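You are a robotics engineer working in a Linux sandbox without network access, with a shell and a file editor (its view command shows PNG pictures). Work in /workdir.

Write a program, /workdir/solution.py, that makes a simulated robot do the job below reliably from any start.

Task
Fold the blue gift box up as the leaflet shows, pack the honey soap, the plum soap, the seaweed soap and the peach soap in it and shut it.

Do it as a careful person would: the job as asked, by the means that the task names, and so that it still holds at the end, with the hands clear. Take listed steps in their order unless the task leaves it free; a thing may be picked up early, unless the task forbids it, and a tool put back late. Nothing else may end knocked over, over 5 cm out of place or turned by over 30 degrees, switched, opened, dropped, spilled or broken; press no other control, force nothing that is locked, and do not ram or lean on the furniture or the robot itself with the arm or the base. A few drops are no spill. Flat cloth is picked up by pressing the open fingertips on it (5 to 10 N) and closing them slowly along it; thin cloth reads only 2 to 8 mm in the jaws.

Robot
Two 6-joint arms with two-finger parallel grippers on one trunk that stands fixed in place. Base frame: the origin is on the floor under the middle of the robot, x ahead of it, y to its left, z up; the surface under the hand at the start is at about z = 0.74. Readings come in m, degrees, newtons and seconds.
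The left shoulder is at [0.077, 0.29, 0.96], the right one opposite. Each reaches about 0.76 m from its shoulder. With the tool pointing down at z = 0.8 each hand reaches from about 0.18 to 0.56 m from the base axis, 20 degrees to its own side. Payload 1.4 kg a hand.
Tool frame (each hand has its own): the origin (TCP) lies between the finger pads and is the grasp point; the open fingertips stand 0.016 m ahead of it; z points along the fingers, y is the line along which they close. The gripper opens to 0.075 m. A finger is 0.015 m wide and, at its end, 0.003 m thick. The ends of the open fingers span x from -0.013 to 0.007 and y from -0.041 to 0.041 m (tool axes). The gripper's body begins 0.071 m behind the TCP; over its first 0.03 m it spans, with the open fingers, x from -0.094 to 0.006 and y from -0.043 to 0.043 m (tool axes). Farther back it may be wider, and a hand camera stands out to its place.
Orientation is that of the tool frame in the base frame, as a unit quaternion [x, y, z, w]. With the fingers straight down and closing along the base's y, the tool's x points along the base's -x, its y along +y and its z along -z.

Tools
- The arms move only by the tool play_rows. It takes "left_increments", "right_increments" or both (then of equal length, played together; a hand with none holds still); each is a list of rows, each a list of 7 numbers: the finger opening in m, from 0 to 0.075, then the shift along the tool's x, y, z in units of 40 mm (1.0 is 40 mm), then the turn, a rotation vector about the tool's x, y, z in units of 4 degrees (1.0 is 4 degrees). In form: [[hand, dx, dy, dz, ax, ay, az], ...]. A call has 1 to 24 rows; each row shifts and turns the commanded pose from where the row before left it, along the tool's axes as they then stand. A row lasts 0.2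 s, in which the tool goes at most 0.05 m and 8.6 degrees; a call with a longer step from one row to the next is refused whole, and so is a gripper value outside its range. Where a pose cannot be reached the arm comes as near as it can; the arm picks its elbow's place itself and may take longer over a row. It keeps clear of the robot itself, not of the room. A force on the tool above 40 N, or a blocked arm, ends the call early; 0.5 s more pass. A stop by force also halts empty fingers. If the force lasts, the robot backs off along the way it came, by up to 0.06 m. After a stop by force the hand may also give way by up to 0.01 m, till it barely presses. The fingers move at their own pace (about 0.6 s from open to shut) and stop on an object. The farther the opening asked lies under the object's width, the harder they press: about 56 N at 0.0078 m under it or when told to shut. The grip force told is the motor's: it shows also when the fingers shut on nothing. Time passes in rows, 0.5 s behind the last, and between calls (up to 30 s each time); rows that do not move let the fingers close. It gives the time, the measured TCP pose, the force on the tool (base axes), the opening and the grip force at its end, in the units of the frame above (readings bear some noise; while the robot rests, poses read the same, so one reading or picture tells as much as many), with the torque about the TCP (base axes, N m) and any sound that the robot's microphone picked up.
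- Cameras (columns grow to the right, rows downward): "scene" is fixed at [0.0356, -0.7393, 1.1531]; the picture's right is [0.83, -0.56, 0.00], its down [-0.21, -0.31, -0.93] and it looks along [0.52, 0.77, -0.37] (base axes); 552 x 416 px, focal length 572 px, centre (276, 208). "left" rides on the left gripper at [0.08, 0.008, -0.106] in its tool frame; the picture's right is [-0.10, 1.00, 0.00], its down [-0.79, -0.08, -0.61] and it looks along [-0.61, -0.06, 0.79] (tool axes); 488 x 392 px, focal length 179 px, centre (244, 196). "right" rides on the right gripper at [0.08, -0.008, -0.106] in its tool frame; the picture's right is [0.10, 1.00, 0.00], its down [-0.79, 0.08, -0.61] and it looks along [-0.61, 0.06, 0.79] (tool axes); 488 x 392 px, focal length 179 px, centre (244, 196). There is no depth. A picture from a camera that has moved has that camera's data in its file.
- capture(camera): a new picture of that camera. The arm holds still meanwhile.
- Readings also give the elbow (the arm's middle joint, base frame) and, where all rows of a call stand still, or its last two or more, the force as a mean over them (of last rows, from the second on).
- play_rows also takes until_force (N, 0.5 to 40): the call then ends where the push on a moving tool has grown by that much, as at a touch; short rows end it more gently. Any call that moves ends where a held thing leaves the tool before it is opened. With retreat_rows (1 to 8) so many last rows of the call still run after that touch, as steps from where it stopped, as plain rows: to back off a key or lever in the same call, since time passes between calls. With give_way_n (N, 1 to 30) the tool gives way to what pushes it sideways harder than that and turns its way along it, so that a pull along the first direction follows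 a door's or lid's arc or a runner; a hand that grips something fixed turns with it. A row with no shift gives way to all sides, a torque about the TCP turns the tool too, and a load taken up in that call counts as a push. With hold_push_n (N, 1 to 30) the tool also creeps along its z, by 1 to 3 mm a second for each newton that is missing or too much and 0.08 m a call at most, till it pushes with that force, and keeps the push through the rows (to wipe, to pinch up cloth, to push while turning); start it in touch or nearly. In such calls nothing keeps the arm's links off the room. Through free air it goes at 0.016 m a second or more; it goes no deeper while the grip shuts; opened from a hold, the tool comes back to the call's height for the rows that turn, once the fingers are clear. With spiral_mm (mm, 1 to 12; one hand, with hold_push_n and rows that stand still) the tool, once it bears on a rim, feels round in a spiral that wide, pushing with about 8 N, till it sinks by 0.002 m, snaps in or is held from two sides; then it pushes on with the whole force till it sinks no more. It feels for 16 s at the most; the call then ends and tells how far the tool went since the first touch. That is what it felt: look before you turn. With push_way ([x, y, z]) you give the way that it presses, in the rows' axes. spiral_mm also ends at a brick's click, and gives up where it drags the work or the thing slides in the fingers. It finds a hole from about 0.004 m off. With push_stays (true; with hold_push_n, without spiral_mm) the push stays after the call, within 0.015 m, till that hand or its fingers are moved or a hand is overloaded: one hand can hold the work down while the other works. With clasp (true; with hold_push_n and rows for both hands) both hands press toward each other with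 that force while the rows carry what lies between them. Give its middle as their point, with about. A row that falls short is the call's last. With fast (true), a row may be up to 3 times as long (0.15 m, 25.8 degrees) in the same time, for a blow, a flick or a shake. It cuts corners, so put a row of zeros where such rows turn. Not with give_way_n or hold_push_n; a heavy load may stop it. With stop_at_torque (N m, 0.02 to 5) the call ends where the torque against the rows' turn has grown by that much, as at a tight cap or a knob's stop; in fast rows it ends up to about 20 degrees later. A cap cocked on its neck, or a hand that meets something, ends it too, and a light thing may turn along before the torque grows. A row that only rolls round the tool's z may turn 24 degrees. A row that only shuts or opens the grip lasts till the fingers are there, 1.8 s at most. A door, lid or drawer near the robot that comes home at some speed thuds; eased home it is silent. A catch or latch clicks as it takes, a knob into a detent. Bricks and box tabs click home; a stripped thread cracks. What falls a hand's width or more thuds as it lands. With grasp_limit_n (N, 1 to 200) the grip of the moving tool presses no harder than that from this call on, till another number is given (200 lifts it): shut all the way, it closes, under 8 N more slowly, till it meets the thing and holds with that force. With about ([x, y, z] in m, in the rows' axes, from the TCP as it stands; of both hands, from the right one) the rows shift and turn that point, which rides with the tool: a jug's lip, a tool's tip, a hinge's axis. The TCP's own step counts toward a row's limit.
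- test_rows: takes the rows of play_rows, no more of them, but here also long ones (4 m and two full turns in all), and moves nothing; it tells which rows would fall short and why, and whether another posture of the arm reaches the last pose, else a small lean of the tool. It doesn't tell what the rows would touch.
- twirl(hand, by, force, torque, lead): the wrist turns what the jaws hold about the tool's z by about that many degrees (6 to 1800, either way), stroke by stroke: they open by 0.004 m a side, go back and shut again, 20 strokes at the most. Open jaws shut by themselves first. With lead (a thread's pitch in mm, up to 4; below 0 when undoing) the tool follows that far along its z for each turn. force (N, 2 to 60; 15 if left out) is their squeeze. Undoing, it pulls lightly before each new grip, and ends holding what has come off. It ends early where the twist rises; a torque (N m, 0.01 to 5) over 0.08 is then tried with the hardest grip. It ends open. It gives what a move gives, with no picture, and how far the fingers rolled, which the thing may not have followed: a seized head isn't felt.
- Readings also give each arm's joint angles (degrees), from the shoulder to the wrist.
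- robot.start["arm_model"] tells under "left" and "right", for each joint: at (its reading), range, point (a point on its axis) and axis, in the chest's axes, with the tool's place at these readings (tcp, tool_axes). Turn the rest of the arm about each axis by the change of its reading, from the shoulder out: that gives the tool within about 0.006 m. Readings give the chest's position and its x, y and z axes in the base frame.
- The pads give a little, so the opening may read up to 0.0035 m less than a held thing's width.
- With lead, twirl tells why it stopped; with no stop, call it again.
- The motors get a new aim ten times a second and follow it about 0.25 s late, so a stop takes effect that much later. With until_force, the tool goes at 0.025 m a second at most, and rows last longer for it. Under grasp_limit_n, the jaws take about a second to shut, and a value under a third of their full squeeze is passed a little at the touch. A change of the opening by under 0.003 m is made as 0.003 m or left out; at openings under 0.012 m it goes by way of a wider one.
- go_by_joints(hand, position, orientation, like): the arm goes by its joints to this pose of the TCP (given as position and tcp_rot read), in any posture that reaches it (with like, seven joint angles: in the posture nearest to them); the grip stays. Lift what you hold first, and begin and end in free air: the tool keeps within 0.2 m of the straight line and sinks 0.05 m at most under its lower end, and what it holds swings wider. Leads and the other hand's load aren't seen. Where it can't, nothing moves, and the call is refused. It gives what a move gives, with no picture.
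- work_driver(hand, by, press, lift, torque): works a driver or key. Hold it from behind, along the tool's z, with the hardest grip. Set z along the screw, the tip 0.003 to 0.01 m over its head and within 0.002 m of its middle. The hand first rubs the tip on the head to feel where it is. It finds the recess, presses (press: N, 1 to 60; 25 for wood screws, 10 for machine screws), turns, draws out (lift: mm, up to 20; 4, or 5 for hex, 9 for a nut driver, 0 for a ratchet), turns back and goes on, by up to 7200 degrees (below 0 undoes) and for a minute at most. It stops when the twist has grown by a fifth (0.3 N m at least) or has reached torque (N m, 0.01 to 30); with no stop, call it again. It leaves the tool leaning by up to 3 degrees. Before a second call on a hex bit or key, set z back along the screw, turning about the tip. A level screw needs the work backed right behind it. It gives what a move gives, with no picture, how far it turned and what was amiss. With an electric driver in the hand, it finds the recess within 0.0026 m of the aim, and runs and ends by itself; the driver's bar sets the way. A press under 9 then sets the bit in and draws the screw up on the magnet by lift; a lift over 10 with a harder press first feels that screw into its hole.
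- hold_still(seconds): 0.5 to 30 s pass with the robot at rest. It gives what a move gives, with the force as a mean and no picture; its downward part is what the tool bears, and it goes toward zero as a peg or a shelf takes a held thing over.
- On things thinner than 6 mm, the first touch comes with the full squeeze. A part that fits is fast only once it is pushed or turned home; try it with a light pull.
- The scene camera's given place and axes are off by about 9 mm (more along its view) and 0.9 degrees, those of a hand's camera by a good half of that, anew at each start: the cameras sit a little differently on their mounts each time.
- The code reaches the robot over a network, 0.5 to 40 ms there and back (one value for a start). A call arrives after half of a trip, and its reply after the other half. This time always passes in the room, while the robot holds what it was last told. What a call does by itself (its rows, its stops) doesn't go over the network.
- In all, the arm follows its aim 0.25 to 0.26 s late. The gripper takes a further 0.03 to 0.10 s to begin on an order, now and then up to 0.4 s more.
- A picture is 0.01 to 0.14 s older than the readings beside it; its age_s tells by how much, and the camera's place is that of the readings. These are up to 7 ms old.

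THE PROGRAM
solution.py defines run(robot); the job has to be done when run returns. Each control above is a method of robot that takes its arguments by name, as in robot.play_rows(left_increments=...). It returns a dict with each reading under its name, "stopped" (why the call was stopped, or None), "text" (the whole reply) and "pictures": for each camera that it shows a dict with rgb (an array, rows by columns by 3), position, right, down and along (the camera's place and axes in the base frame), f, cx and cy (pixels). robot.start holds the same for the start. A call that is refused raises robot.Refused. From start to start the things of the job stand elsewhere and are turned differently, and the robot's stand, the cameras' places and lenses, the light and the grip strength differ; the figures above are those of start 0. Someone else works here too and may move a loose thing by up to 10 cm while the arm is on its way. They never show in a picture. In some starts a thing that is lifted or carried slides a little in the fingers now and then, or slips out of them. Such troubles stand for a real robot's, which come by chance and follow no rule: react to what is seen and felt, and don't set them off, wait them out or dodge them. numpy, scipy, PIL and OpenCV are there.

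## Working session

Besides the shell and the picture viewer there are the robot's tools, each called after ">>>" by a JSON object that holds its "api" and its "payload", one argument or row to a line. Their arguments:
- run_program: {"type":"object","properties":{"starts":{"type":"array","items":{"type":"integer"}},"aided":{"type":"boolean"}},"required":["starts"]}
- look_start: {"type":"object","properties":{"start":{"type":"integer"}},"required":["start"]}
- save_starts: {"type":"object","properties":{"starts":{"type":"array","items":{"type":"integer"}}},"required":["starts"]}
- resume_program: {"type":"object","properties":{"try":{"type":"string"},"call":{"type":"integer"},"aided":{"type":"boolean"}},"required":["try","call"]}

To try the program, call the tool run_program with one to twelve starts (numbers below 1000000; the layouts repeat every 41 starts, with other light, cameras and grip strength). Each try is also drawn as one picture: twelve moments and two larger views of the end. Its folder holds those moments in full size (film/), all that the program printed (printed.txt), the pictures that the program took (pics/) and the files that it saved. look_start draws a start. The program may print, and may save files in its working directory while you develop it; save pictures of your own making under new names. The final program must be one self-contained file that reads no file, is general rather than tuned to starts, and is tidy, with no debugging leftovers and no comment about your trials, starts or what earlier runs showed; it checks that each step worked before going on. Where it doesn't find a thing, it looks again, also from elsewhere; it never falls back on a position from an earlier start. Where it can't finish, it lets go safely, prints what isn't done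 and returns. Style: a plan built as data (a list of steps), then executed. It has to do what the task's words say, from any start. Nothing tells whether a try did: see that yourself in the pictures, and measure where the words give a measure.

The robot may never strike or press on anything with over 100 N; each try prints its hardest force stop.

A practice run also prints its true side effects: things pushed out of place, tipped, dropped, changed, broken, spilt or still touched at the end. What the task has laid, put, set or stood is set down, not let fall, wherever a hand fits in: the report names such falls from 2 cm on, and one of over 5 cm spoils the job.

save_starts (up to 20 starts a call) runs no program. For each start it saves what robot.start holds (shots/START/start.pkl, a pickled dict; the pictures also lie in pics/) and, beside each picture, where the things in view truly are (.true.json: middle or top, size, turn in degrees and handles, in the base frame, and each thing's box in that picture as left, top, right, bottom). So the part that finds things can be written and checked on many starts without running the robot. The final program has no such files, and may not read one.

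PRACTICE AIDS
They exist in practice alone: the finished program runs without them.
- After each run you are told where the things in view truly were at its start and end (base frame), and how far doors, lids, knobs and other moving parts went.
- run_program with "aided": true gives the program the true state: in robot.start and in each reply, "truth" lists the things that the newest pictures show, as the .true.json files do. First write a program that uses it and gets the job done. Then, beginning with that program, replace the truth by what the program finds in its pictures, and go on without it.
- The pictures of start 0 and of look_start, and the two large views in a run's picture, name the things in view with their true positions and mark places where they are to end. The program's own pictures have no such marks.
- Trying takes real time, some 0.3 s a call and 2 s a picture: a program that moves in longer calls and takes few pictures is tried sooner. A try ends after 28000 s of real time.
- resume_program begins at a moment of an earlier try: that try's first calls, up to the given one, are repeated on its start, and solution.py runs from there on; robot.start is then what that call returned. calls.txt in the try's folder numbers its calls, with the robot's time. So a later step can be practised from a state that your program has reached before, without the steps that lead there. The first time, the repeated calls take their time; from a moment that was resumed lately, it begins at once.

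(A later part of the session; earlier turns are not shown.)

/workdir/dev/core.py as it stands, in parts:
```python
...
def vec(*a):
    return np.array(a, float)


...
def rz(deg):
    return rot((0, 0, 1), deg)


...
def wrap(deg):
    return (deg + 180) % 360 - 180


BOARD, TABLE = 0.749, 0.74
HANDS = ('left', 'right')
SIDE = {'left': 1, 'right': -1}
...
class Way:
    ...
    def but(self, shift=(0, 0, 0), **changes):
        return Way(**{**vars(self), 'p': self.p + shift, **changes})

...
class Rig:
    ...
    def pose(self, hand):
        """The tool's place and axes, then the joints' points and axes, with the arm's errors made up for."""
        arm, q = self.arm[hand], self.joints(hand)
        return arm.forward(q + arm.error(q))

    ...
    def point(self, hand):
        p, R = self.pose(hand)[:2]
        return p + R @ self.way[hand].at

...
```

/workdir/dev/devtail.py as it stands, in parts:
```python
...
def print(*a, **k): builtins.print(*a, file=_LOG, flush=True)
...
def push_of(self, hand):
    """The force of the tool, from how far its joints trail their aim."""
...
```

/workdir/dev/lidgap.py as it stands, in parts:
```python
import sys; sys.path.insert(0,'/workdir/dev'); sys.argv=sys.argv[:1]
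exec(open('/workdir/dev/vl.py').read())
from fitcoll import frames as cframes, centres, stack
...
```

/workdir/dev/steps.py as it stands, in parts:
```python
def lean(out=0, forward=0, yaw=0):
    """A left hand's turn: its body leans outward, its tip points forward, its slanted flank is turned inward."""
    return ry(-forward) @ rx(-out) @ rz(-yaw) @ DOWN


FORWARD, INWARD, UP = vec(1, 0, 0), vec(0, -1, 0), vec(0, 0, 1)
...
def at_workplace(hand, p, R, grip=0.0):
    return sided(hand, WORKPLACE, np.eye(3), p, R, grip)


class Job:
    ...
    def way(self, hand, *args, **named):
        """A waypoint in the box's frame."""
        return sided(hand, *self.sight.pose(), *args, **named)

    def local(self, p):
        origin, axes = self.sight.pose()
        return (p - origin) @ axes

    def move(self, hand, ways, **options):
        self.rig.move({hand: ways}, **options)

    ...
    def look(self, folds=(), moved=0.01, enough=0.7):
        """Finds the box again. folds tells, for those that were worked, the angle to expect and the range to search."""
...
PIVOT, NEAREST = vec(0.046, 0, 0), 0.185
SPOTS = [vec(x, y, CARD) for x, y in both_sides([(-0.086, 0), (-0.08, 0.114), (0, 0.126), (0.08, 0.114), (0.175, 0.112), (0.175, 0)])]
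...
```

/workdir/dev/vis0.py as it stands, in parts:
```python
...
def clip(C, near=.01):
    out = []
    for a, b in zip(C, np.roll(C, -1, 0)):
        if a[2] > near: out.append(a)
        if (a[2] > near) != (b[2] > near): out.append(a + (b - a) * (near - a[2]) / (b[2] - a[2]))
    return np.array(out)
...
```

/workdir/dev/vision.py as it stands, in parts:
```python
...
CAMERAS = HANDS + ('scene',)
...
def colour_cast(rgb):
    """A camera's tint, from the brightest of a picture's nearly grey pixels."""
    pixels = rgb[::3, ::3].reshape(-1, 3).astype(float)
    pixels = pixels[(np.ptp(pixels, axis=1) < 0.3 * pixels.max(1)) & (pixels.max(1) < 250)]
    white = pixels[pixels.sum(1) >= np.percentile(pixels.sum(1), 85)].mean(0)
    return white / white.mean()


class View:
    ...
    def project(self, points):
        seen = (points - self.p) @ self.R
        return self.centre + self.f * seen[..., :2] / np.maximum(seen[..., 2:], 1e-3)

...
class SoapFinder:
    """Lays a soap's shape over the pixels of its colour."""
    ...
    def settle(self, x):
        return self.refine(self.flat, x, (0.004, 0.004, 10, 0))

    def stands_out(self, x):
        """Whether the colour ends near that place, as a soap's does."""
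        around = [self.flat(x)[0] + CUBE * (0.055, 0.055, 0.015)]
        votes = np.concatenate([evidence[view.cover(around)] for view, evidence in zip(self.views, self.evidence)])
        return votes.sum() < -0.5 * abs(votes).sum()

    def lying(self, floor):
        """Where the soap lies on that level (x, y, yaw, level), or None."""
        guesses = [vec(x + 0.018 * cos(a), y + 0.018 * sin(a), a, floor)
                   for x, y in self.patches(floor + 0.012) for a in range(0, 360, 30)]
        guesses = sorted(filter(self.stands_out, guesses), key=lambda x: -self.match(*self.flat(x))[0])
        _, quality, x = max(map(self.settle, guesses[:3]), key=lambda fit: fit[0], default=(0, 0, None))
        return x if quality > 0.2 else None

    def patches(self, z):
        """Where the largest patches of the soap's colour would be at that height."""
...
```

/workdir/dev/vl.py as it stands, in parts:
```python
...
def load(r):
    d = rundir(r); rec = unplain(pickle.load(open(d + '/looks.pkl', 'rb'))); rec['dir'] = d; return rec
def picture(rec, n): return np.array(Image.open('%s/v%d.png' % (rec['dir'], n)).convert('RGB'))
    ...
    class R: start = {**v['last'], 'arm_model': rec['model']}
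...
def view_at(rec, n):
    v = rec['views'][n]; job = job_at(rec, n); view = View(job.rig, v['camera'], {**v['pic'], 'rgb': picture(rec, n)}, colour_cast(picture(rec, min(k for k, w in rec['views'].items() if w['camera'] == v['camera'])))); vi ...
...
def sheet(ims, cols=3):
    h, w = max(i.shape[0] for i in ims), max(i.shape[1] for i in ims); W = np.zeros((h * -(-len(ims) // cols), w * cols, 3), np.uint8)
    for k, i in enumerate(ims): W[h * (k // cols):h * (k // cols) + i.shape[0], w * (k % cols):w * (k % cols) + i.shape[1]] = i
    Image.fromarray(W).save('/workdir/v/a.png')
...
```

```bash
cd /workdir; dev/F; grep -h "far " runs/114*/log.txt; dev/L 114_start37 3 3 | grep -v "let_go\|bear:\|back_off\|park:" | cut -c1-190 | head -32; dev/L 114_start38 3 3 | grep "L#\|NOTE\|FAILED" | cut -c1-190 | head -20
python - <<'E'
import sys; sys.argv=['x']
exec(open('/workdir/dev/vl.py').read())
rec=load('114_start35'); ns=[n for n,v in rec['views'].items() if v['k']==2]; views=[view_at(rec,n) for n in ns]
F=SoapFinder(views,'peach'); print(ns,list(np.round(list(F.patches(BOARD+.012)),3)))
x=vec(.346,-.228,157,BOARD); r=F.settle(x); print(r,F.stands_out(r[2]), F.lying(BOARD))
print({c:colour_cast(picture(rec,min(k for k,w in rec['views'].items() if w['camera']==c))) for c in CAMERAS})
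ims=[v.rgb.clip(0,255).astype(np.uint8) for v in views]+[np.dstack([((e+1)*127).astype(np.uint8)]*3) for e in F.evidence]; sheet([cv2.resize(i,None,fx=.8,fy=.8) for i in ims])
E
```

```text
1746 solution.py
  far 0.672 [-0.1 -0.4 -0.  -1.3  1.2 -1.1  0.3] [-0.5 -0.9  1.2 -3.6 -2.8  0.9  0.3]
  far 0.656 [-0.5 -0.7  2.1  0.4 -3.3 -1.8 -0.1] [-1.5  0.3  0.2  4.  -1.8  0.6 -1.4]
  far 0.712 [ 0.1 -0.6  0.7 -0.3 -1.7 -0.8  0. ] [-0.1 -0.2  0.3  1.6  1.7 -2.4 -0.9]
== 114_start37
STEP 3 slide #69
  m#70 drag:898 l [175 112  17] e[0 0 0] F[0 0 0] g0.0/38.5 r [-86   0  17] e[1 3 4] F[ 1  0 -2] g0.0/0.1 
  m#71 drag:899 l [175 112   2] e[-3  1 -1] F[ 0  0 -4] g0.0/38.2 r [-86   0   2] e[0 3 3] F[ 1  0 -7] g0.0/0.1 
  m#72 drag:900 l [166 -35   2] e[14 -4  0] F[ 2 -1 -2] g0.0/38.9 r [-93  82   2] e[2 8 4] F[-3  0 -7] g0.0/0.5 
  L#75 t92 drag:903 (346 41 82.0) [-15.1  -2.3  -1. ] q0.90/423
  m#76 drag:910 l [185 -61  32] e[-3  0 -5] F[0 0 3] g0.0/38.5 r [-84   8  32] e[-2 -1 -4] F[ 0 -1  2] g0.0/0.1 
  m#77 slide:882 l [202 -50 105] e[-2 -1 -5] F[0 0 2] g0.0/39.2 r [-107    9  104] e[-4  2 -2] F[ 0 -1  2] g0.0/0.1 
  L#80 t96 slide:883 (349 41 82.3) [-12.1  -2.1  -0.7] q0.93/602
  m#81 drag:898 l [175 112  17] e[0 0 2] F[ 1  0 -2] g0.0/38.8 r [-86   0  17] e[0 3 3] F[ 1  0 -2] g0.0/0.0 
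  m#82 drag:899 l [175 112   2] e[-3  2 -2] F[ 0  0 -4] g0.0/38.4 r [-86   0   2] e[1 2 3] F[ 1  1 -8] g0.0/0.0 
  m#83 drag:900 l [175 -60   2] e[ 6 -5 -1] F[ 1 -2 -3] g0.0/38.4 r [-89  45   2] e[0 6 3] F[-3  1 -8] g0.0/0.5 
  L#86 t106 drag:903 (327 41 70.6) [-15.1  -1.3  -0.4] q0.91/419
  m#87 drag:910 l [188 -50  32] e[-4  1 -6] F[0 0 3] g0.0/38.4 r [-83   8  32] e[-1 -2 -3] F[0 0 2] g0.0/0.0 
  m#88 slide:882 l [203 -36 105] e[-2  0 -6] F[-1  0  3] g0.0/38.8 r [-106    3  104] e[-3  1 -2] F[ 0 -1  1] g0.0/0.1 
  L#91 t110 slide:883 (330 41 70.8) [-12.   -2.2  -0.2] q0.90/587
  m#92 drag:898 l [ 80 114  17] e[-1 -1  1] F[ 1  0 -1] g0.0/38.5 r [ -80 -114   17] e[0 4 4] F[ 1  0 -2] g0.0/0.1 
  m#93 drag:899 l [ 80 114   2] e[-4  2 -1] F[ 1  0 -5] g0.0/38.6 r [ -80 -114    2] e[-1  4  3] F[ 1  0 -7] g0.0/0.0 
  m#95 drag:900 l [119 -20   2] e[10 -3 -1] F[ 2  0 -3] g0.0/38.4 r [-157  -58    2] e[2 4 2] F[-3 -1 -7] g0.0/0.5 
  L#98 t122 drag:903 (352 15 31.8) [-15.3  -0.3  -0.2] q0.96/484
  m#99 drag:909 l [127  63   2] e[-2 -2 -1] F[ 4 -1 -5] g0.0/37.9 r [ -98 -104    2] e[2 3 2] F[-3 -1 -7] g0.0/0.1 
  L#102 t124 drag:903 (358 13 25.9) [-15.8   0.5  -0.1] q0.93/502
  m#103 drag:909 l [121  68   2] e[-1 -2 -1] F[ 4 -1 -6] g0.0/38.6 r [ -96 -107    2] e[3 1 2] F[-3 -2 -7] g0.0/0.2 
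  L#106 t125 drag:903 (361 9 23.5) [-15.7  -0.8  -0.5] q0.92/495
  m#107 drag:910 l [115  76  32] e[-5  2 -8] F[0 0 3] g0.0/38.1 r [ -90 -107   32] e[-1 -1 -3] F[0 0 2] g0.0/0.0 
  m#108 slide:882 l [116  96 105] e[-4 -2 -7] F[0 0 3] g0.0/39.4 r [-102 -122  105] e[-1  3 -3] F[ 0 -1  3] g0.0/0.2 
  L#111 t128 slide:883 (364 8 23.5) [-13.2  -2.4  -0.5] q0.97/662
  m#112 drag:898 l [  0 126  17] e[-1 -1  0] F[0 0 0] g0.0/38.5 r [   0 -126   17] e[0 4 3] F[ 1  0 -2] g0.0/0.1 
  m#113 drag:899 l [  0 126   2] e[-3  0 -1] F[ 1  0 -6] g0.0/38.3 r [   0 -126    2] e[-1  4  2] F[ 1  0 -7] g0.0/0.0 
  m#114 drag:900 l [ 59 103   2] e[ 4  0 -1] F[ 4  0 -5] g0.0/39.0 r [ -41 -128    2] e[2 6 2] F[-4 -2 -6] g0.0/0.0 
  L#117 t136 drag:903 (370 1 7.5) [-16.1  -1.6  -0.5] q0.95/572
  m#118 drag:909 l [ 50 119   2] e[ 1 -1  0] F[ 4  0 -5] g0.0/38.7 r [ -17 -123    2] e[3 3 2] F[-4 -1 -7] g0.0/0.1 
  L#75 t86 drag:903 (450 -19 148.8) [-5.6 -4.6 -0.2] q0.98/474
  L#80 t90 slide:883 (451 -20 148.6) [-5.5 -5.3 -0.4] q0.99/632
  L#86 t99 drag:903 (451 -27 127.8) [-7.1 -4.4 -0.2] q0.95/476
  L#91 t102 slide:883 (452 -29 127.7) [-6.  -6.  -0.3] q0.97/624
  L#97 t110 drag:903 (453 -35 110.2) [-7.5 -3.7  0.2] q0.95/394
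  L#102 t114 slide:883 (454 -36 110.2) [-5.8 -4.8  0.2] q0.97/614
  L#108 t123 drag:903 (415 -41 87.8) [-6.1 -4.7 -0.2] q0.94/420
  L#113 t126 slide:883 (417 -41 87.6) [-3.9 -5.  -0.4] q0.95/575
  L#119 t136 drag:903 (380 -27 63.7) [-7.6 -2.6 -0.3] q0.94/492
  L#124 t140 slide:883 (381 -27 63.0) [-4.9 -3.9 -1. ] q0.95/631
  L#130 t149 drag:903 (372 -12 22.6) [-7.2 -4.  -0.4] q0.94/446
  L#134 t151 drag:903 (378 -6 14.2) [-5.1 -2.8 -0.8] q0.97/440
  L#139 t154 slide:883 (378 -7 14.2) [-5.  -4.5 -0.8] q0.97/628
  L#145 t161 drag:903 (383 -2 5.9) [-6.8 -4.7 -0.1] q0.96/563
  L#149 t163 drag:903 (384 0 2.4) [-5.8 -3.9 -0.6] q0.96/543
  L#153 t164 drag:903 (384 -0 -0.1) [-6.1 -4.1 -0.1] q0.96/525
  L#158 t167 slide:883 (385 -1 -0.0) [-4.9 -5.4 -0. ] q0.97/664
[49, 51, 53] [array([ 0.33 , -0.229]), array([ 0.334, -0.215]), array([ 0.371, -0.231])]
(np.float64(-673.0), np.float64(-0.29146816803811176), array([  0.354,  -0.222, 155.7  ,   0.749])) True None
{'left': array([1.041, 1.012, 0.947]), 'right': array([1.005, 1.018, 0.977]), 'scene': array([1.007, 1.016, 0.977])}
```

View /workdir/v/a.png

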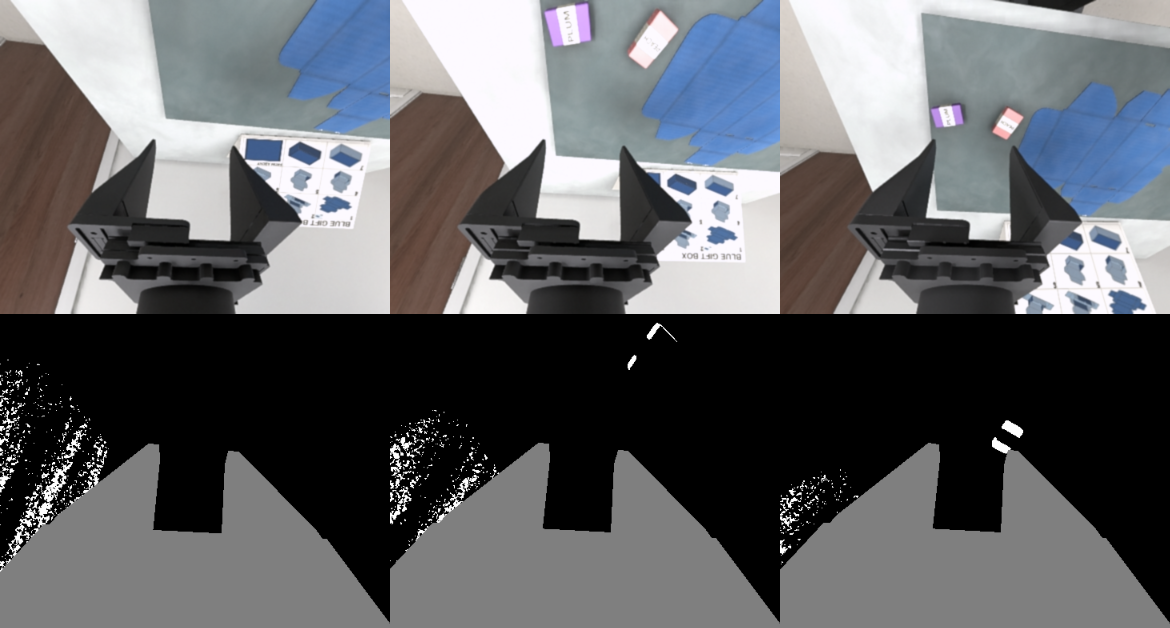

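```bash
cd /workdir
python - <<'E'
import sys; sys.argv=['x']
exec(open('/workdir/dev/vl.py').read())
rec=load('114_start35'); 
for n in (51,53):
  v=view_at(rec,n); raw=picture(rec,n); x=vec(.354,-.222,155.7,BOARD)
  for a in (-.02,0.0,.02):
    u=v.project(vec(*x[:2],BOARD+.018)+rz(x[2])@vec(a,0.0,0)).round().astype(int); print(n,a,raw[u[1],u[0]],cv2.cvtColor(v.rgb,cv2.COLOR_RGB2HSV)[u[1],u[0]])
  print('table',raw[60,120],cv2.cvtColor(v.rgb,cv2.COLOR_RGB2HSV)[60,120])
E
cat dev/soaptest.py | head -40
cat > dev/x_drag.py <<'E'


def slide(job, flat=True):
    global PRESS
    origin, axes = job.sight.pose(); pivot, first = origin + axes @ PIVOT, wrap(job.sight.box[2]); s = np.sign(first)
    pivot[0] = 0.41
    for PRESS in ((9, .7), (12, .7), (9, .5), (12, .5), (16, .6), (6, .7)):
        for target in (first - 45 * s, first):
            origin, axes = job.sight.pose(); start, yaw = origin + axes @ PIVOT, first + wrap(job.sight.box[2] - first)
            places = [(start + f * (pivot - start) - rz(yaw + f * (target - yaw)) @ PIVOT, yaw + f * (target - yaw)) for f in np.linspace(0, 1, 6)]
            half = rz(-(yaw + target) / 2)
            spots = {h: min(SPOTS, key=lambda spot: np.linalg.norm(spot - PIVOT - half @ (-0.035, 0.125 * SIDE[h], 0))) for h in HANDS}
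            print('EXP', PRESS, 'yaw %.0f->%.0f' % (yaw, target), [spots[h][:2] for h in HANDS])
            drag(job, places, spots)
            job.rig.move({h: way.but((0, 0.01 * SIDE[h], 0.04) - 0.035 * way.R[:, 2]) for h, way in job.rig.way.items()})
            job.look()


def drag(job, places, spots):
    def tip(hand, p):
        out = np.interp(p[1] * SIDE[hand], (0, 0.12), (25, 15))
        return at_workplace(hand, vec(0, 0, 0), lean(out, np.interp(p[0], (0.3, 0.6), (6, 26)), 45)).but(p=p)

    def drawing(way, shift):
        return way.but(push=down + PRESS[0] * PRESS[1] * shift / max(np.linalg.norm(shift), 0.004))

    rig, down = job.rig, -PRESS[0] * UP
    paths = {h: [tip(h, o + rz(a) @ spots[h]) for o, a in places] for h in HANDS}
    rig.move({h: [p[0].but(0.08 * UP - 0.02 * p[0].R[:, 2]), p[0].but(0.015 * UP)] for h, p in paths.items()})
    rig.move({h: [p[0], p[0].but(push=down)] for h, p in paths.items()}, step=0.005)
    rig.move({h: [drawing(p[0], p[1].p - p[0].p)] + [drawing(b, b.p - a.p) for a, b in zip(p, p[1:])] for h, p in paths.items()}, step=0.012)
    job.sight.box[:3] = *places[-1][0][:2], places[-1][1]
    job.look(moved=0.02)
    print('EXP    got %.0f' % wrap(job.sight.box[2]), *['%s slip%s e%s F%s' % (h[0], ((job.local(rig.point(h)) - spots[h])[:2] * 1000).round(), ((rig.point(h) - rig.way[h].p) * 1000).round(), push_of(rig, h).round()) for h in HANDS])
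    rests = {h: p[-1].but((rig.point(h) - p[-1].p) * (1, 1, 0)) for h, p in paths.items()}
    rig.move({h: [w.but(push=down), w, w.but(0.03 * UP)] for h, w in rests.items()})
E
python dev/mk.py 114_start37 3 stop=4 parts=core,model,vision,steps,x_drag retry=0
```

```text
51 -0.02 [255 244 237] [348.562   0.054 253.591]
51 0.0 [255 255 253] [285.72    0.019 242.2  ]
51 0.02 [255 245 238] [347.547   0.049 253.702]
table [255 255 254] [259.068   0.038 260.309]
53 -0.02 [254 180 173] [359.472   0.3   253.113]
53 0.0 [217 216 206] [355.23    0.017 225.982]
53 0.02 [254 203 196] [358.667   0.21  253.18 ]
table [247 252 243] [207.741   0.012 248.453]
import os; os.environ['OMP_NUM_THREADS']='1'; os.environ['OPENBLAS_NUM_THREADS']='1'
exec(open('/workdir/dev/vl.py').read()); from multiprocessing import Pool; import time
cv2.setNumThreads(0)
def one(d):
    rec=load(os.path.basename(d)+'/'); out=[]; T=0; E=[]
    ns=[int(m)+1 for m in re.findall(r'm#(\d+) look_for_soaps',open(d+'/log.txt').read())]; ns=[n for n in ns if n in rec['views']]
    for i in range(0,len(ns)-2,3):
        t=time.process_time(); found=soaps_in([view_at(rec,n) for n in ns[i:i+3]]); T=max(T,time.process_time()-t); v=rec['views'][ns[i+2]]
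        for name in SOAPS:
            t=v['T'].get(name+' soap'); x=found.get(name)
            if t is None:
                if x is not None: out.append('%d:%s false %s'%(ns[i],name,x[:2]))
                continue
            c=t['centre']; own=c[1]*SIDE[v['camera']]>0
            if x is None:
                if own and abs(c[1])>.1: out.append('%d:%s missed %s'%(ns[i],name,c[:2]))
            else:
                e=np.linalg.norm(x[:2]-c[:2]); E.append(e)
                if e>(.025 if own else .06): out.append('%d:%s off %s/%s'%(ns[i],name,x[:2],c[:2]))
    return '%s %.1fs n%d %.3f %s'%(os.path.basename(d),T,len(E),np.median(E),'  '.join(out))
with Pool() as p: print('\n'.join(p.map(one,sorted(glob.glob('/workdir/runs/%s*'%sys.argv[1])))))
resume 114_start37 call 69
```

>>> {"api": "resume_program", "payload": {
  "try": "114_start37",
  "call": 69,
  "aided": true
}}

```text
start 37: the program ran to its end; ended at 83 s after 0 calls; force stops 0; side effects: none; picture: runs/115_start37/film.png
truly, at the start (base frame, m): blue gift box middle [0.411, 0.054, 0.75], turned 6.0 degrees; honey soap middle [0.225, 0.357, 0.758], turned -22.0 degrees; blue gift box inside top [0.411, 0.058, 0.751], turned 6.0 degrees; plum soap middle [0.493, -0.205, 0.758], turned 55.0 degrees; seaweed soap middle [0.396, 0.416, 0.758], turned -74.0 degrees; peach soap middle [0.513, -0.126, 0.758], turned 140.0 degrees; blue gift box left lid wing middle [0.285, 0.215, 0.75], turned to 0.0 degrees (shut 90.0, open 0.0); blue gift box lid middle [0.395, 0.224, 0.75], turned to 0.0 degrees (shut 90.0, open 0.0); blue gift box back wall middle [0.403, 0.14, 0.75], turned to -0.0 degrees (shut 90.0, open 0.0); blue gift box left back ear middle [0.285, 0.127, 0.75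], turned to 0.0 degrees (shut 90.0, open 0.0); blue gift box tuck flap middle [0.387, 0.306, 0.75], turned to 0.0 degrees (shut 90.0, open 0.0); gift box work board middle [0.428, 0.14, 0.744], turned -90.0 degrees; blue gift box left outer wall middle [0.286, 0.042, 0.75], turned to -0.0 degrees (shut 90.0, open 0.0); blue gift box right lid wing middle [0.504, 0.236, 0.75], turned to 0.0 degrees (shut 90.0, open 0.0); blue gift box left wall top middle [0.253, 0.039, 0.75], turned to -0.0 degrees (shut 90.0, open 0.0); blue gift box right back ear middle [0.52, 0.15, 0.75], turned to 0.0 degrees (shut 90.0, open 0.0)
truly, at the end (base frame, m): blue gift box middle [0.411, 0.054, 0.75], turned 6.0 degrees; honey soap middle [0.225, 0.357, 0.758], turned -22.0 degrees; blue gift box inside top [0.411, 0.058, 0.751], turned 6.0 degrees; plum soap middle [0.438, -0.349, 0.749], turned 70.0 degrees; seaweed soap middle [0.396, 0.416, 0.758], turned -74.0 degrees; peach soap middle [0.527, -0.322, 0.749], turned -180.0 degrees; blue gift box lid middle [0.395, 0.224, 0.75], turned to 0.0 degrees (shut 90.0, open 0.0); blue gift box right lid wing middle [0.504, 0.236, 0.75], turned to 0.0 degrees (shut 90.0, open 0.0); blue gift box tuck flap middle [0.387, 0.306, 0.75], turned to -0.0 degrees (shut 90.0, open 0.0); blue gift box back wall middle [0.403, 0.14, 0.75], turned to -0.0 degrees (shut 90.0, open 0.0); gift box work board middle [0.428, 0.14, 0.744], turned -90.0 degrees; blue gift box right back ear middle [0.52, 0.15, 0.75], turned to 0.0 degrees (shut 90.0, open 0.0); blue gift box left lid wing middle [0.285, 0.215, 0.75], turned to 0.0 degrees (shut 90.0, open 0.0); blue gift box left back ear middle [0.285, 0.127, 0.75], turned to 0.0 degrees (shut 90.0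, open 0.0); blue gift box right outer wall middle [0.536, 0.066, 0.75], turned to 0.0 degrees (shut 90.0, open 0.0); blue gift box front wall middle [0.419, -0.031, 0.75], turned to 0.0 degrees (shut 90.0, open 0.0)
truly, parts that move: blue gift box left lid wing turns from 90 (shut) to 0 (open) degrees: 0 at the start, 0 to 0 on the way, 0 at the end; blue gift box lid turns from 90 (shut) to 0 (open) degrees: 0 at the start, 0 to 0 on the way, 0 at the end; blue gift box back wall turns from 90 (shut) to 0 (open) degrees: -0 at the start, -0 to -0 on the way, -0 at the end; blue gift box left back ear turns from 90 (shut) to 0 (open) degrees: 0 at the start, 0 to 0 on the way, 0 at the end; blue gift box tuck flap turns from 90 (shut) to 0 (open) degrees: 0 at the start, 0 to 0 on the way, -0 at the end; blue gift box left outer wall turns from 90 (shut) to 0 (open) degrees: -0 at the start, -0 to -0 on the way, -0 at the end; blue gift box right lid wing turns from 90 (shut) to 0 (open) degrees: 0 at the start, 0 to 0 on the way, 0 at the end; blue gift box left wall top turns from 90 (shut) to 0 (open) degrees: -0 at the start, -0 to -0 on the way, -0 at the end
```

```bash
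cd /workdir; grep "EXP\|FAILED" runs/115*/log.txt | cut -c1-200; dev/F
```

```text
FAILED NameError("name 'PRESS' is not defined")   File "solution.py", line 1881, in call
1746 solution.py
```

```bash
cd /workdir; ls dev; wc -l dev/core.py dev/model.py dev/vision.py dev/steps.py dev/x_drag.py solution.py; cat dev/x_drag.py; cat dev/F; cat dev/S; cat dev/L
```

```text
F
L
S
a_cal.py
a_cal2.py
a_cal3.py
cal.pkl
coll.pkl
core.py
des.py
devtail.py
dry.py
e1.py
ed.py
final_113.py
fitcoll.py
floortest.py
gaps.py
h0.py
hist.py
kin.py
lg
lib0.py
lib1.py
lidgap.py
log
mk.py
model.py
opt.py
reach.py
rect.py
rect2.py
relook.py
sheet.py
soaptest.py
spheres.npy
steps.py
steps_v1.py
steps_v2.py
steps_v3.py
stress.py
t1.py
t2.py
t3.py
t4.py
t5.py
t6.py
top.py
v0.py
vis0.py
vision.py
vl.py
x_cal.py
x_drag.py
x_pry.py
x_t.py
   283 dev/core.py
    48 dev/model.py
   400 dev/vision.py
  1015 dev/steps.py
    36 dev/x_drag.py
  1746 solution.py
  3528 total


def slide(job, flat=True):
    global PRESS
    origin, axes = job.sight.pose(); pivot, first = origin + axes @ PIVOT, wrap(job.sight.box[2]); s = np.sign(first)
    pivot[0] = 0.41
    for PRESS in ((9, .7), (12, .7), (9, .5), (12, .5), (16, .6), (6, .7)):
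        for target in (first - 45 * s, first):
            origin, axes = job.sight.pose(); start, yaw = origin + axes @ PIVOT, first + wrap(job.sight.box[2] - first)
            places = [(start + f * (pivot - start) - rz(yaw + f * (target - yaw)) @ PIVOT, yaw + f * (target - yaw)) for f in np.linspace(0, 1, 6)]
            half = rz(-(yaw + target) / 2)
            spots = {h: min(SPOTS, key=lambda spot: np.linalg.norm(spot - PIVOT - half @ (-0.035, 0.125 * SIDE[h], 0))) for h in HANDS}
            print('EXP', PRESS, 'yaw %.0f->%.0f' % (yaw, target), [spots[h][:2] for h in HANDS])
            drag(job, places, spots)
            job.rig.move({h: way.but((0, 0.01 * SIDE[h], 0.04) - 0.035 * way.R[:, 2]) for h, way in job.rig.way.items()})
            job.look()


def drag(job, places, spots):
    def tip(hand, p):
        out = np.interp(p[1] * SIDE[hand], (0, 0.12), (25, 15))
        return at_workplace(hand, vec(0, 0, 0), lean(out, np.interp(p[0], (0.3, 0.6), (6, 26)), 45)).but(p=p)

    def drawing(way, shift):
        return way.but(push=down + PRESS[0] * PRESS[1] * shift / max(np.linalg.norm(shift), 0.004))

    rig, down = job.rig, -PRESS[0] * UP
    paths = {h: [tip(h, o + rz(a) @ spots[h]) for o, a in places] for h in HANDS}
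    rig.move({h: [p[0].but(0.08 * UP - 0.02 * p[0].R[:, 2]), p[0].but(0.015 * UP)] for h, p in paths.items()})
    rig.move({h: [p[0], p[0].but(push=down)] for h, p in paths.items()}, step=0.005)
    rig.move({h: [drawing(p[0], p[1].p - p[0].p)] + [drawing(b, b.p - a.p) for a, b in zip(p, p[1:])] for h, p in paths.items()}, step=0.012)
    job.sight.box[:3] = *places[-1][0][:2], places[-1][1]
    job.look(moved=0.02)
    print('EXP    got %.0f' % wrap(job.sight.box[2]), *['%s slip%s e%s F%s' % (h[0], ((job.local(rig.point(h)) - spots[h])[:2] * 1000).round(), ((rig.point(h) - rig.way[h].p) * 1000).round(), push_of(rig, h).round()) for h in HANDS])
    rests = {h: p[-1].but((rig.point(h) - p[-1].p) * (1, 1, 0)) for h, p in paths.items()}
    rig.move({h: [w.but(push=down), w, w.but(0.03 * UP)] for h, w in rests.items()})
#!/bin/bash
cd /workdir; cat dev/core.py dev/model.py dev/vision.py dev/steps.py > solution.py; python -m py_compile solution.py && wc -l solution.py
#!/usr/bin/env python
"""S run: one compact line of key results per try, then its anomalies"""
import sys,glob,re
for d in sorted(glob.glob('/workdir/runs/%s*'%sys.argv[1])):
    L=open(d+'/log.txt').read().split('\n'); out=[]; odd=[]; k=0
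    for l in L:
        if l.startswith('STEP'): k=int(l.split()[1]); out.append([k,0,''])
        elif l.startswith('  L#'):
            out[-1][1]+=1; t=l.split(' q')[1].split(' !'); out[-1][2]=','.join(t[0].split()[1:]).replace('=','')
            for b in t[1:]:
                n,v=b.split()[0],b.split()[1].split('/')
                if abs(float(v[0])-float(v[1]))>9: odd.append('%d:%s'%(k,b.replace(' ','')))
            if float(t[0][:4])<.72: odd.append('%d:q%s'%(k,t[0][:4]))
            if 'TILT' in l: odd.append('%d:TILT%s'%(k,l.split('TILT ')[1].split()[0]))
        elif 'stops so far' in l or "'forced'" in l: pass
        elif 'leant on' in l: odd.append('%d:leant'%k)
        elif 'passed its limit' in l: odd.append('%d:STOP'%k)
        elif 'NOTE' in l and 'click' not in l and 'held thing' not in l: odd.append('%d:%s'%(k,l.strip()[5:90]))
        elif 'NOTE' in l and 'click' in l: out[-1][2]+='c'*l.count('click')
        elif l.startswith('  soap'): out[-1][2]=re.sub(r'\s+',',',l[7:].replace('.]',']').replace('. ',' ').replace('[ ','['))
        elif l.startswith(('FAILED','DONE','  END','GAVE','While')): odd.append('\n    %d:%s'%(k,l.strip()[:230]))
    print('==',d.split('/')[-1],' '.join('%d%s:%s'%(k,'x%d'%n if n>1 else '',v) for k,n,v in out if (v or n>1)))
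    print('   ',' '.join(dict.fromkeys(odd)))
#!/bin/bash
# L run [pattern to drop]: the log without the moves; L run a b: all lines of steps a..b
for d in /workdir/runs/$1*; do echo "== $(basename $d)"
if [ -z "$2" ]; then grep -v '^  m#' $d/log.txt | grep -v 'stops so far' | cut -c1-170
else awk -v a=$2 -v b=${3:-$2} '/^STEP/{k=$2} k>=a&&k<=b' $d/log.txt | grep -v 'stops so far' | cut -c1-190; fi; done
```

```bash
cd /workdir; cat dev/core.py
```

```text
import math
import re
from collections import namedtuple
from contextlib import suppress

import cv2
import numpy as np
from scipy.spatial.transform import Rotation


def vec(*a):
    return np.array(a, float)


def rot(axis, deg):
    x, y, z = np.asarray(axis, float) / np.linalg.norm(axis)
    k = np.array([[0, -z, y], [z, 0, -x], [-y, x, 0]])
    return np.eye(3) + sin(deg) * k + (1 - cos(deg)) * k @ k


def sin(deg):
    return math.sin(math.radians(deg))


def cos(deg):
    return math.cos(math.radians(deg))


def rx(deg):
    return rot((1, 0, 0), deg)


def ry(deg):
    return rot((0, 1, 0), deg)


def rz(deg):
    return rot((0, 0, 1), deg)


def rotvec(R):
    return Rotation.from_matrix(R).as_rotvec()


def turned(v):
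    return Rotation.from_rotvec(v).as_matrix()


def angle_between(A, B):
    return np.degrees(np.linalg.norm(rotvec(A.T @ B)))


def wrap(deg):
    return (deg + 180) % 360 - 180


BOARD, TABLE = 0.749, 0.74
HANDS = ('left', 'right')
SIDE = {'left': 1, 'right': -1}
OTHER = {'left': 'right', 'right': 'left'}
DOWN = np.diag([-1.0, 1.0, -1.0])
TIP = vec(0.002, 0, 0.016)
BULK = np.array([(-0.094, 0.047, -0.071), (-0.094, -0.047, -0.071), (0.1, 0.02, -0.1), (0.1, -0.02, -0.1)])
STAND = vec(0.17, 0, 0.885)
JOINTS = [0, 1, 3, 4, 5, 6]
JOINT_STIFFNESS = vec(80, 80, 80, 11, 10, 10)


class Trouble(Exception):
    """A move or a step did not go as planned."""


class FellShort(Trouble):
    """A move ended where the arm would have met the robot itself."""


class Arm:
    """Kinematics of one arm."""

    def __init__(self, model, chest, chest_axes):
        self.at = np.array(model['at'])[JOINTS]
        self.range = np.array(model['range'])[JOINTS]
        self.point = np.array(model['point'])[JOINTS] @ chest_axes + chest
        self.axis = np.array(model['axis'])[JOINTS] @ chest_axes
        self.axis /= np.linalg.norm(self.axis, axis=1)[:, None]
        self.tcp = np.array(model['tcp']) @ chest_axes + chest
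        self.axes = Rotation.from_matrix((np.array(model['tool_axes']) @ chest_axes).T).as_matrix()
        self.errors = np.zeros(7)

    def error_shares(self, q):
        """How the arm's errors (six joint offsets and the shoulder's sag) add to each joint's reading."""
        points = self.forward(q)[2]
        return np.c_[np.eye(6), np.eye(6)[1] * (np.linalg.norm((points[4] - points[1])[:2]) - 0.28)]

    def error(self, q):
        return self.error_shares(q) @ self.errors

    def forward(self, q):
        R, t, points, axes = np.eye(3), np.zeros(3), [], []
        for point, axis, angle in zip(self.point, self.axis, q - self.at):
            points.append(R @ point + t)
            axes.append(R @ axis)
            turn = rot(axis, angle)
            t = t + R @ (point - turn @ point)
            R = R @ turn
        return R @ self.tcp + t, R @ self.axes, np.array(points), np.array(axes)

    def limits(self):
        return self.range[:, 0] + self.errors[:6], self.range[:, 1] + self.errors[:6]

    def inverse(self, p, R, q):
        for _ in range(60):
            at, axes_at, points, axes = self.forward(q)
            error = np.r_[p - at, 0.2 * rotvec(R @ axes_at.T)]
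            if np.linalg.norm(error) < 5e-5:
                break
            J = np.r_[np.cross(axes, at - points).T, 0.2 * axes.T]
            step = np.degrees(np.linalg.solve(J.T @ J + 1e-4 * np.eye(6), J.T @ error))
            q = np.clip(q + step * min(1, 15 / abs(step).max()), *self.limits())
        return q, np.linalg.norm(error)


class Way:
    """A waypoint: the tool's point `at` goes to p, turned as R, with that opening, pushing with `push`."""

    def __init__(self, p, R, grip=0.0, at=TIP, push=(0, 0, 0)):
        self.p, self.R, self.grip = np.array(p, float), R, grip
        self.at, self.push = np.array(at, float), np.array(push, float)

    def but(self, shift=(0, 0, 0), **changes):
        return Way(**{**vars(self), 'p': self.p + shift, **changes})

    def toward(self, end, part):
        p = self.p + self.R @ (end.at - self.at)
        return Way(p + part * (end.p - p), self.R @ turned(part * rotvec(self.R.T @ end.R)),
                   end.grip, end.at, self.push + part * (end.push - self.push))

    def gentle(self, end, part):
        """How much of the way one row may cover, so that the fingers come down slowly on the box and the board."""
        start, here, last = (self.toward(end, f).height() for f in (0, part, 1))
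        return np.interp(here, (0.02, 0.04, 0.085, 0.13), (0.005, 0.011, 0.012, 0.04)) / max(start - last, 1e-6)

    def height(self):
        tips = [TIP + (0, side * self.grip / 2, 0) - self.at for side in (-1, 1)]
        return min((self.p + self.R @ tip)[2] for tip in tips) - BOARD


class Rig:
    """Moves both hands through waypoints and keeps track of what they were told."""

    def __init__(self, robot):
        self.robot, self.last = robot, robot.start
        chest, axes = np.array(self.last['chest position']), np.array(self.last['chest axes'])
        self.arm = {h: Arm(self.last['arm_model'][h], chest, axes) for h in HANDS}
        self.told, self.wanted, self.way, self.q = {}, {}, {}, {}
        self.working, self.clicks, self.jolts = HANDS, 0, 0
        for hand in HANDS:
            self.sync(hand, min(0.075, self.opening(hand)))

    def reading(self, hand):
        return np.array(self.last[hand + '_position']), Rotation.from_quat(self.last[hand + '_tcp_rot']).as_matrix()

    def joints(self, hand):
        return np.array(self.last[hand + '_joint angles'])[JOINTS]

    def pose(self, hand):
        """The tool's place and axes, then the joints' points and axes, with the arm's errors made up for."""
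        arm, q = self.arm[hand], self.joints(hand)
        return arm.forward(q + arm.error(q))

    def opening(self, hand):
        return self.last[hand + '_grip_width']

    def point(self, hand):
        p, R = self.pose(hand)[:2]
        return p + R @ self.way[hand].at

    def measured(self, hand, grip):
        p, R = self.pose(hand)[:2]
        return Way(p + R @ TIP, R, grip)

    def sync(self, hand, grip):
        self.told[hand], self.q[hand], self.way[hand] = self.reading(hand), self.joints(hand), self.measured(hand, grip)
        self.wanted[hand] = *self.told[hand], self.way[hand]

    def regain(self, hand):
        """In free air: goes on from the reading, if it has come apart from what the hand was told."""
        (p, R), (at, axes) = self.told[hand], self.reading(hand)
        if np.linalg.norm(p - at) > 0.008 or angle_between(R, axes) > 3:
            self.sync(hand, self.way[hand].grip)

    def margin(self, hand, ways):
        """What the arm has to spare at these waypoints: degrees in the joints, millimetres to the robot's own stand."""
        arm, q, spare = self.arm[hand], self.arm[hand].at, 90
        for way in ways:
            q, error = arm.inverse(way.p - way.R @ way.at, way.R, q)
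            low, high = arm.limits()
            p, R, joints, _ = arm.forward(q)
            body = np.r_[p + BULK @ R.T, joints[3:] - (0.045, 0, 0.045)]
            spare = min(spare, -1000 * error if error > 1e-3 else np.minimum(q - low, high - q).min(),
                        1000 * (body - STAND)[:, ::2].max(1).min())
        return spare

    def aim(self, hand, way):
        """The place and axes to ask for, so that the soft joints push as the waypoint says, and that waypoint."""
        arm = self.arm[hand]
        q, error = arm.inverse(way.p - way.R @ way.at, way.R, self.q[hand])
        if error > 1e-3:
            raise Trouble('the %s hand cannot reach %s' % (hand, way.p.round(3)))
        self.q[hand] = q
        points, axes = arm.forward(q)[2:]
        return (*arm.forward(q - arm.error(q) + np.degrees(np.cross(axes, way.p - points) @ way.push / JOINT_STIFFNESS))[:2], way)

    def divide(self, now, ways, step=0.03, turn=8, newton=3.0):
        """The aims, row by row, from now through lists of waypoints. step, turn and newton limit the change per row."""
        aims = []
        for k in range(max(map(len, ways.values()))):
            ends = {h: w[min(k, len(w) - 1)] for h, w in ways.items()}
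            count = 1
            for h, end in ends.items():
                start = now[h].toward(end, 0)
                count = max(count, np.linalg.norm(end.p - start.p) / step, angle_between(start.R, end.R) / turn,
                            np.linalg.norm(end.push - start.push) / newton)
            count, done = math.ceil(count - 1e-6), 0.0
            while done < 1 - 1e-6:
                done = min(1.0, done + min(1 / count, *(now[h].gentle(end, done) for h, end in ends.items())))
                aims.append({h: self.aim(h, now[h].toward(end, done)) for h, end in ends.items()})
            now = ends
        return aims

    def move(self, ways, squeeze=None, **limits):
        """Takes the hands through their waypoints, side by side. squeeze limits their grip from now on."""
        ways = {h: w if isinstance(w, list) else [w] for h, w in ways.items()}
        aims, options = self.divide(self.way, ways, **limits), {'grasp_limit_n': squeeze} if squeeze else {}
        self.way, self.working, self.jolts = {**self.way, **{h: w[-1] for h, w in ways.items()}}, tuple(ways), 0
        while aims:
            aims, options = self.play(aims, options), {}

    def play(self, aims, options):
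        """Plays one call's worth of rows toward these aims and returns the aims that are left."""
        rows, reached, before = {h: [] for h in aims[0]}, [0], []
        while reached[-1] < len(aims) and len(reached) <= 24:
            before.append((dict(self.told), dict(self.wanted)))
            aim = aims[reached[-1]]
            parts = math.ceil(max(max(1, np.linalg.norm(p - self.told[h][0]) / 0.048, angle_between(self.told[h][1], R) / 8.4)
                                  for h, (p, R, _) in aim.items()))
            for h, (p, R, way) in aim.items():
                at, axes = self.told[h]
                shift, spin = (p - at) / parts, rotvec(axes.T @ R) / parts
                rows[h].append([float(way.grip), *(axes.T @ shift / 0.04), *(np.degrees(spin) / 4)])
                self.told[h] = at + shift, axes @ turned(spin)
            reached.append(reached[-1] + (parts == 1))
            self.wanted.update(aim if parts == 1 else {})
        try:
            self.last = self.robot.play_rows(**{h + '_increments': r for h, r in rows.items()}, **options)
        except self.robot.Refused as refusal:
            self.fall_back(*before[0])
            raise Trouble('a move was refused: %s' % refusal)
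        self.clicks += self.last['text'].count('click')
        if stop := self.last['stopped']:
            row = re.search(r'row (\d+)', stop)
            played = min(reached[int(row.group(1)) if row else -1], len(aims) - 1)
            return self.take_up(stop, [{**self.wanted, **aim} for aim in aims[played:]])
        if short := re.search(r'out of reach\D*(\d+)', self.last['text']):
            self.fall_back(*before[int(short.group(1)) - 1])
            raise FellShort('a move fell short')
        return aims[reached[-1]:]

    def fall_back(self, told, wanted):
        self.told, self.wanted, self.way = told, wanted, {h: way for h, (_, _, way) in wanted.items()}

    def take_up(self, stop, aims):
        """Card that leaves the fingers, or a jolt under a firm push, stops the hands for nothing: then they go on."""
        self.told = {h: self.reading(h) for h in HANDS}
        if 'held thing' in stop:
            return aims
        ways = {h: way for h, (_, _, way) in aims[0].items()}
        self.jolts += 1
        if 'force' in stop and self.jolts <= 3 and any(np.linalg.norm(way.push) > 10 for way in ways.values()):
            return self.divide({h: self.measured(h, ways[h].grip) for h in HANDS}, {h: [ways[h]] for h in HANDS}, 0.005, 2, 2.0) + aims
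        for hand in HANDS:
            self.sync(hand, ways[hand].grip)
        raise Trouble('a move ended early: ' + stop)
```

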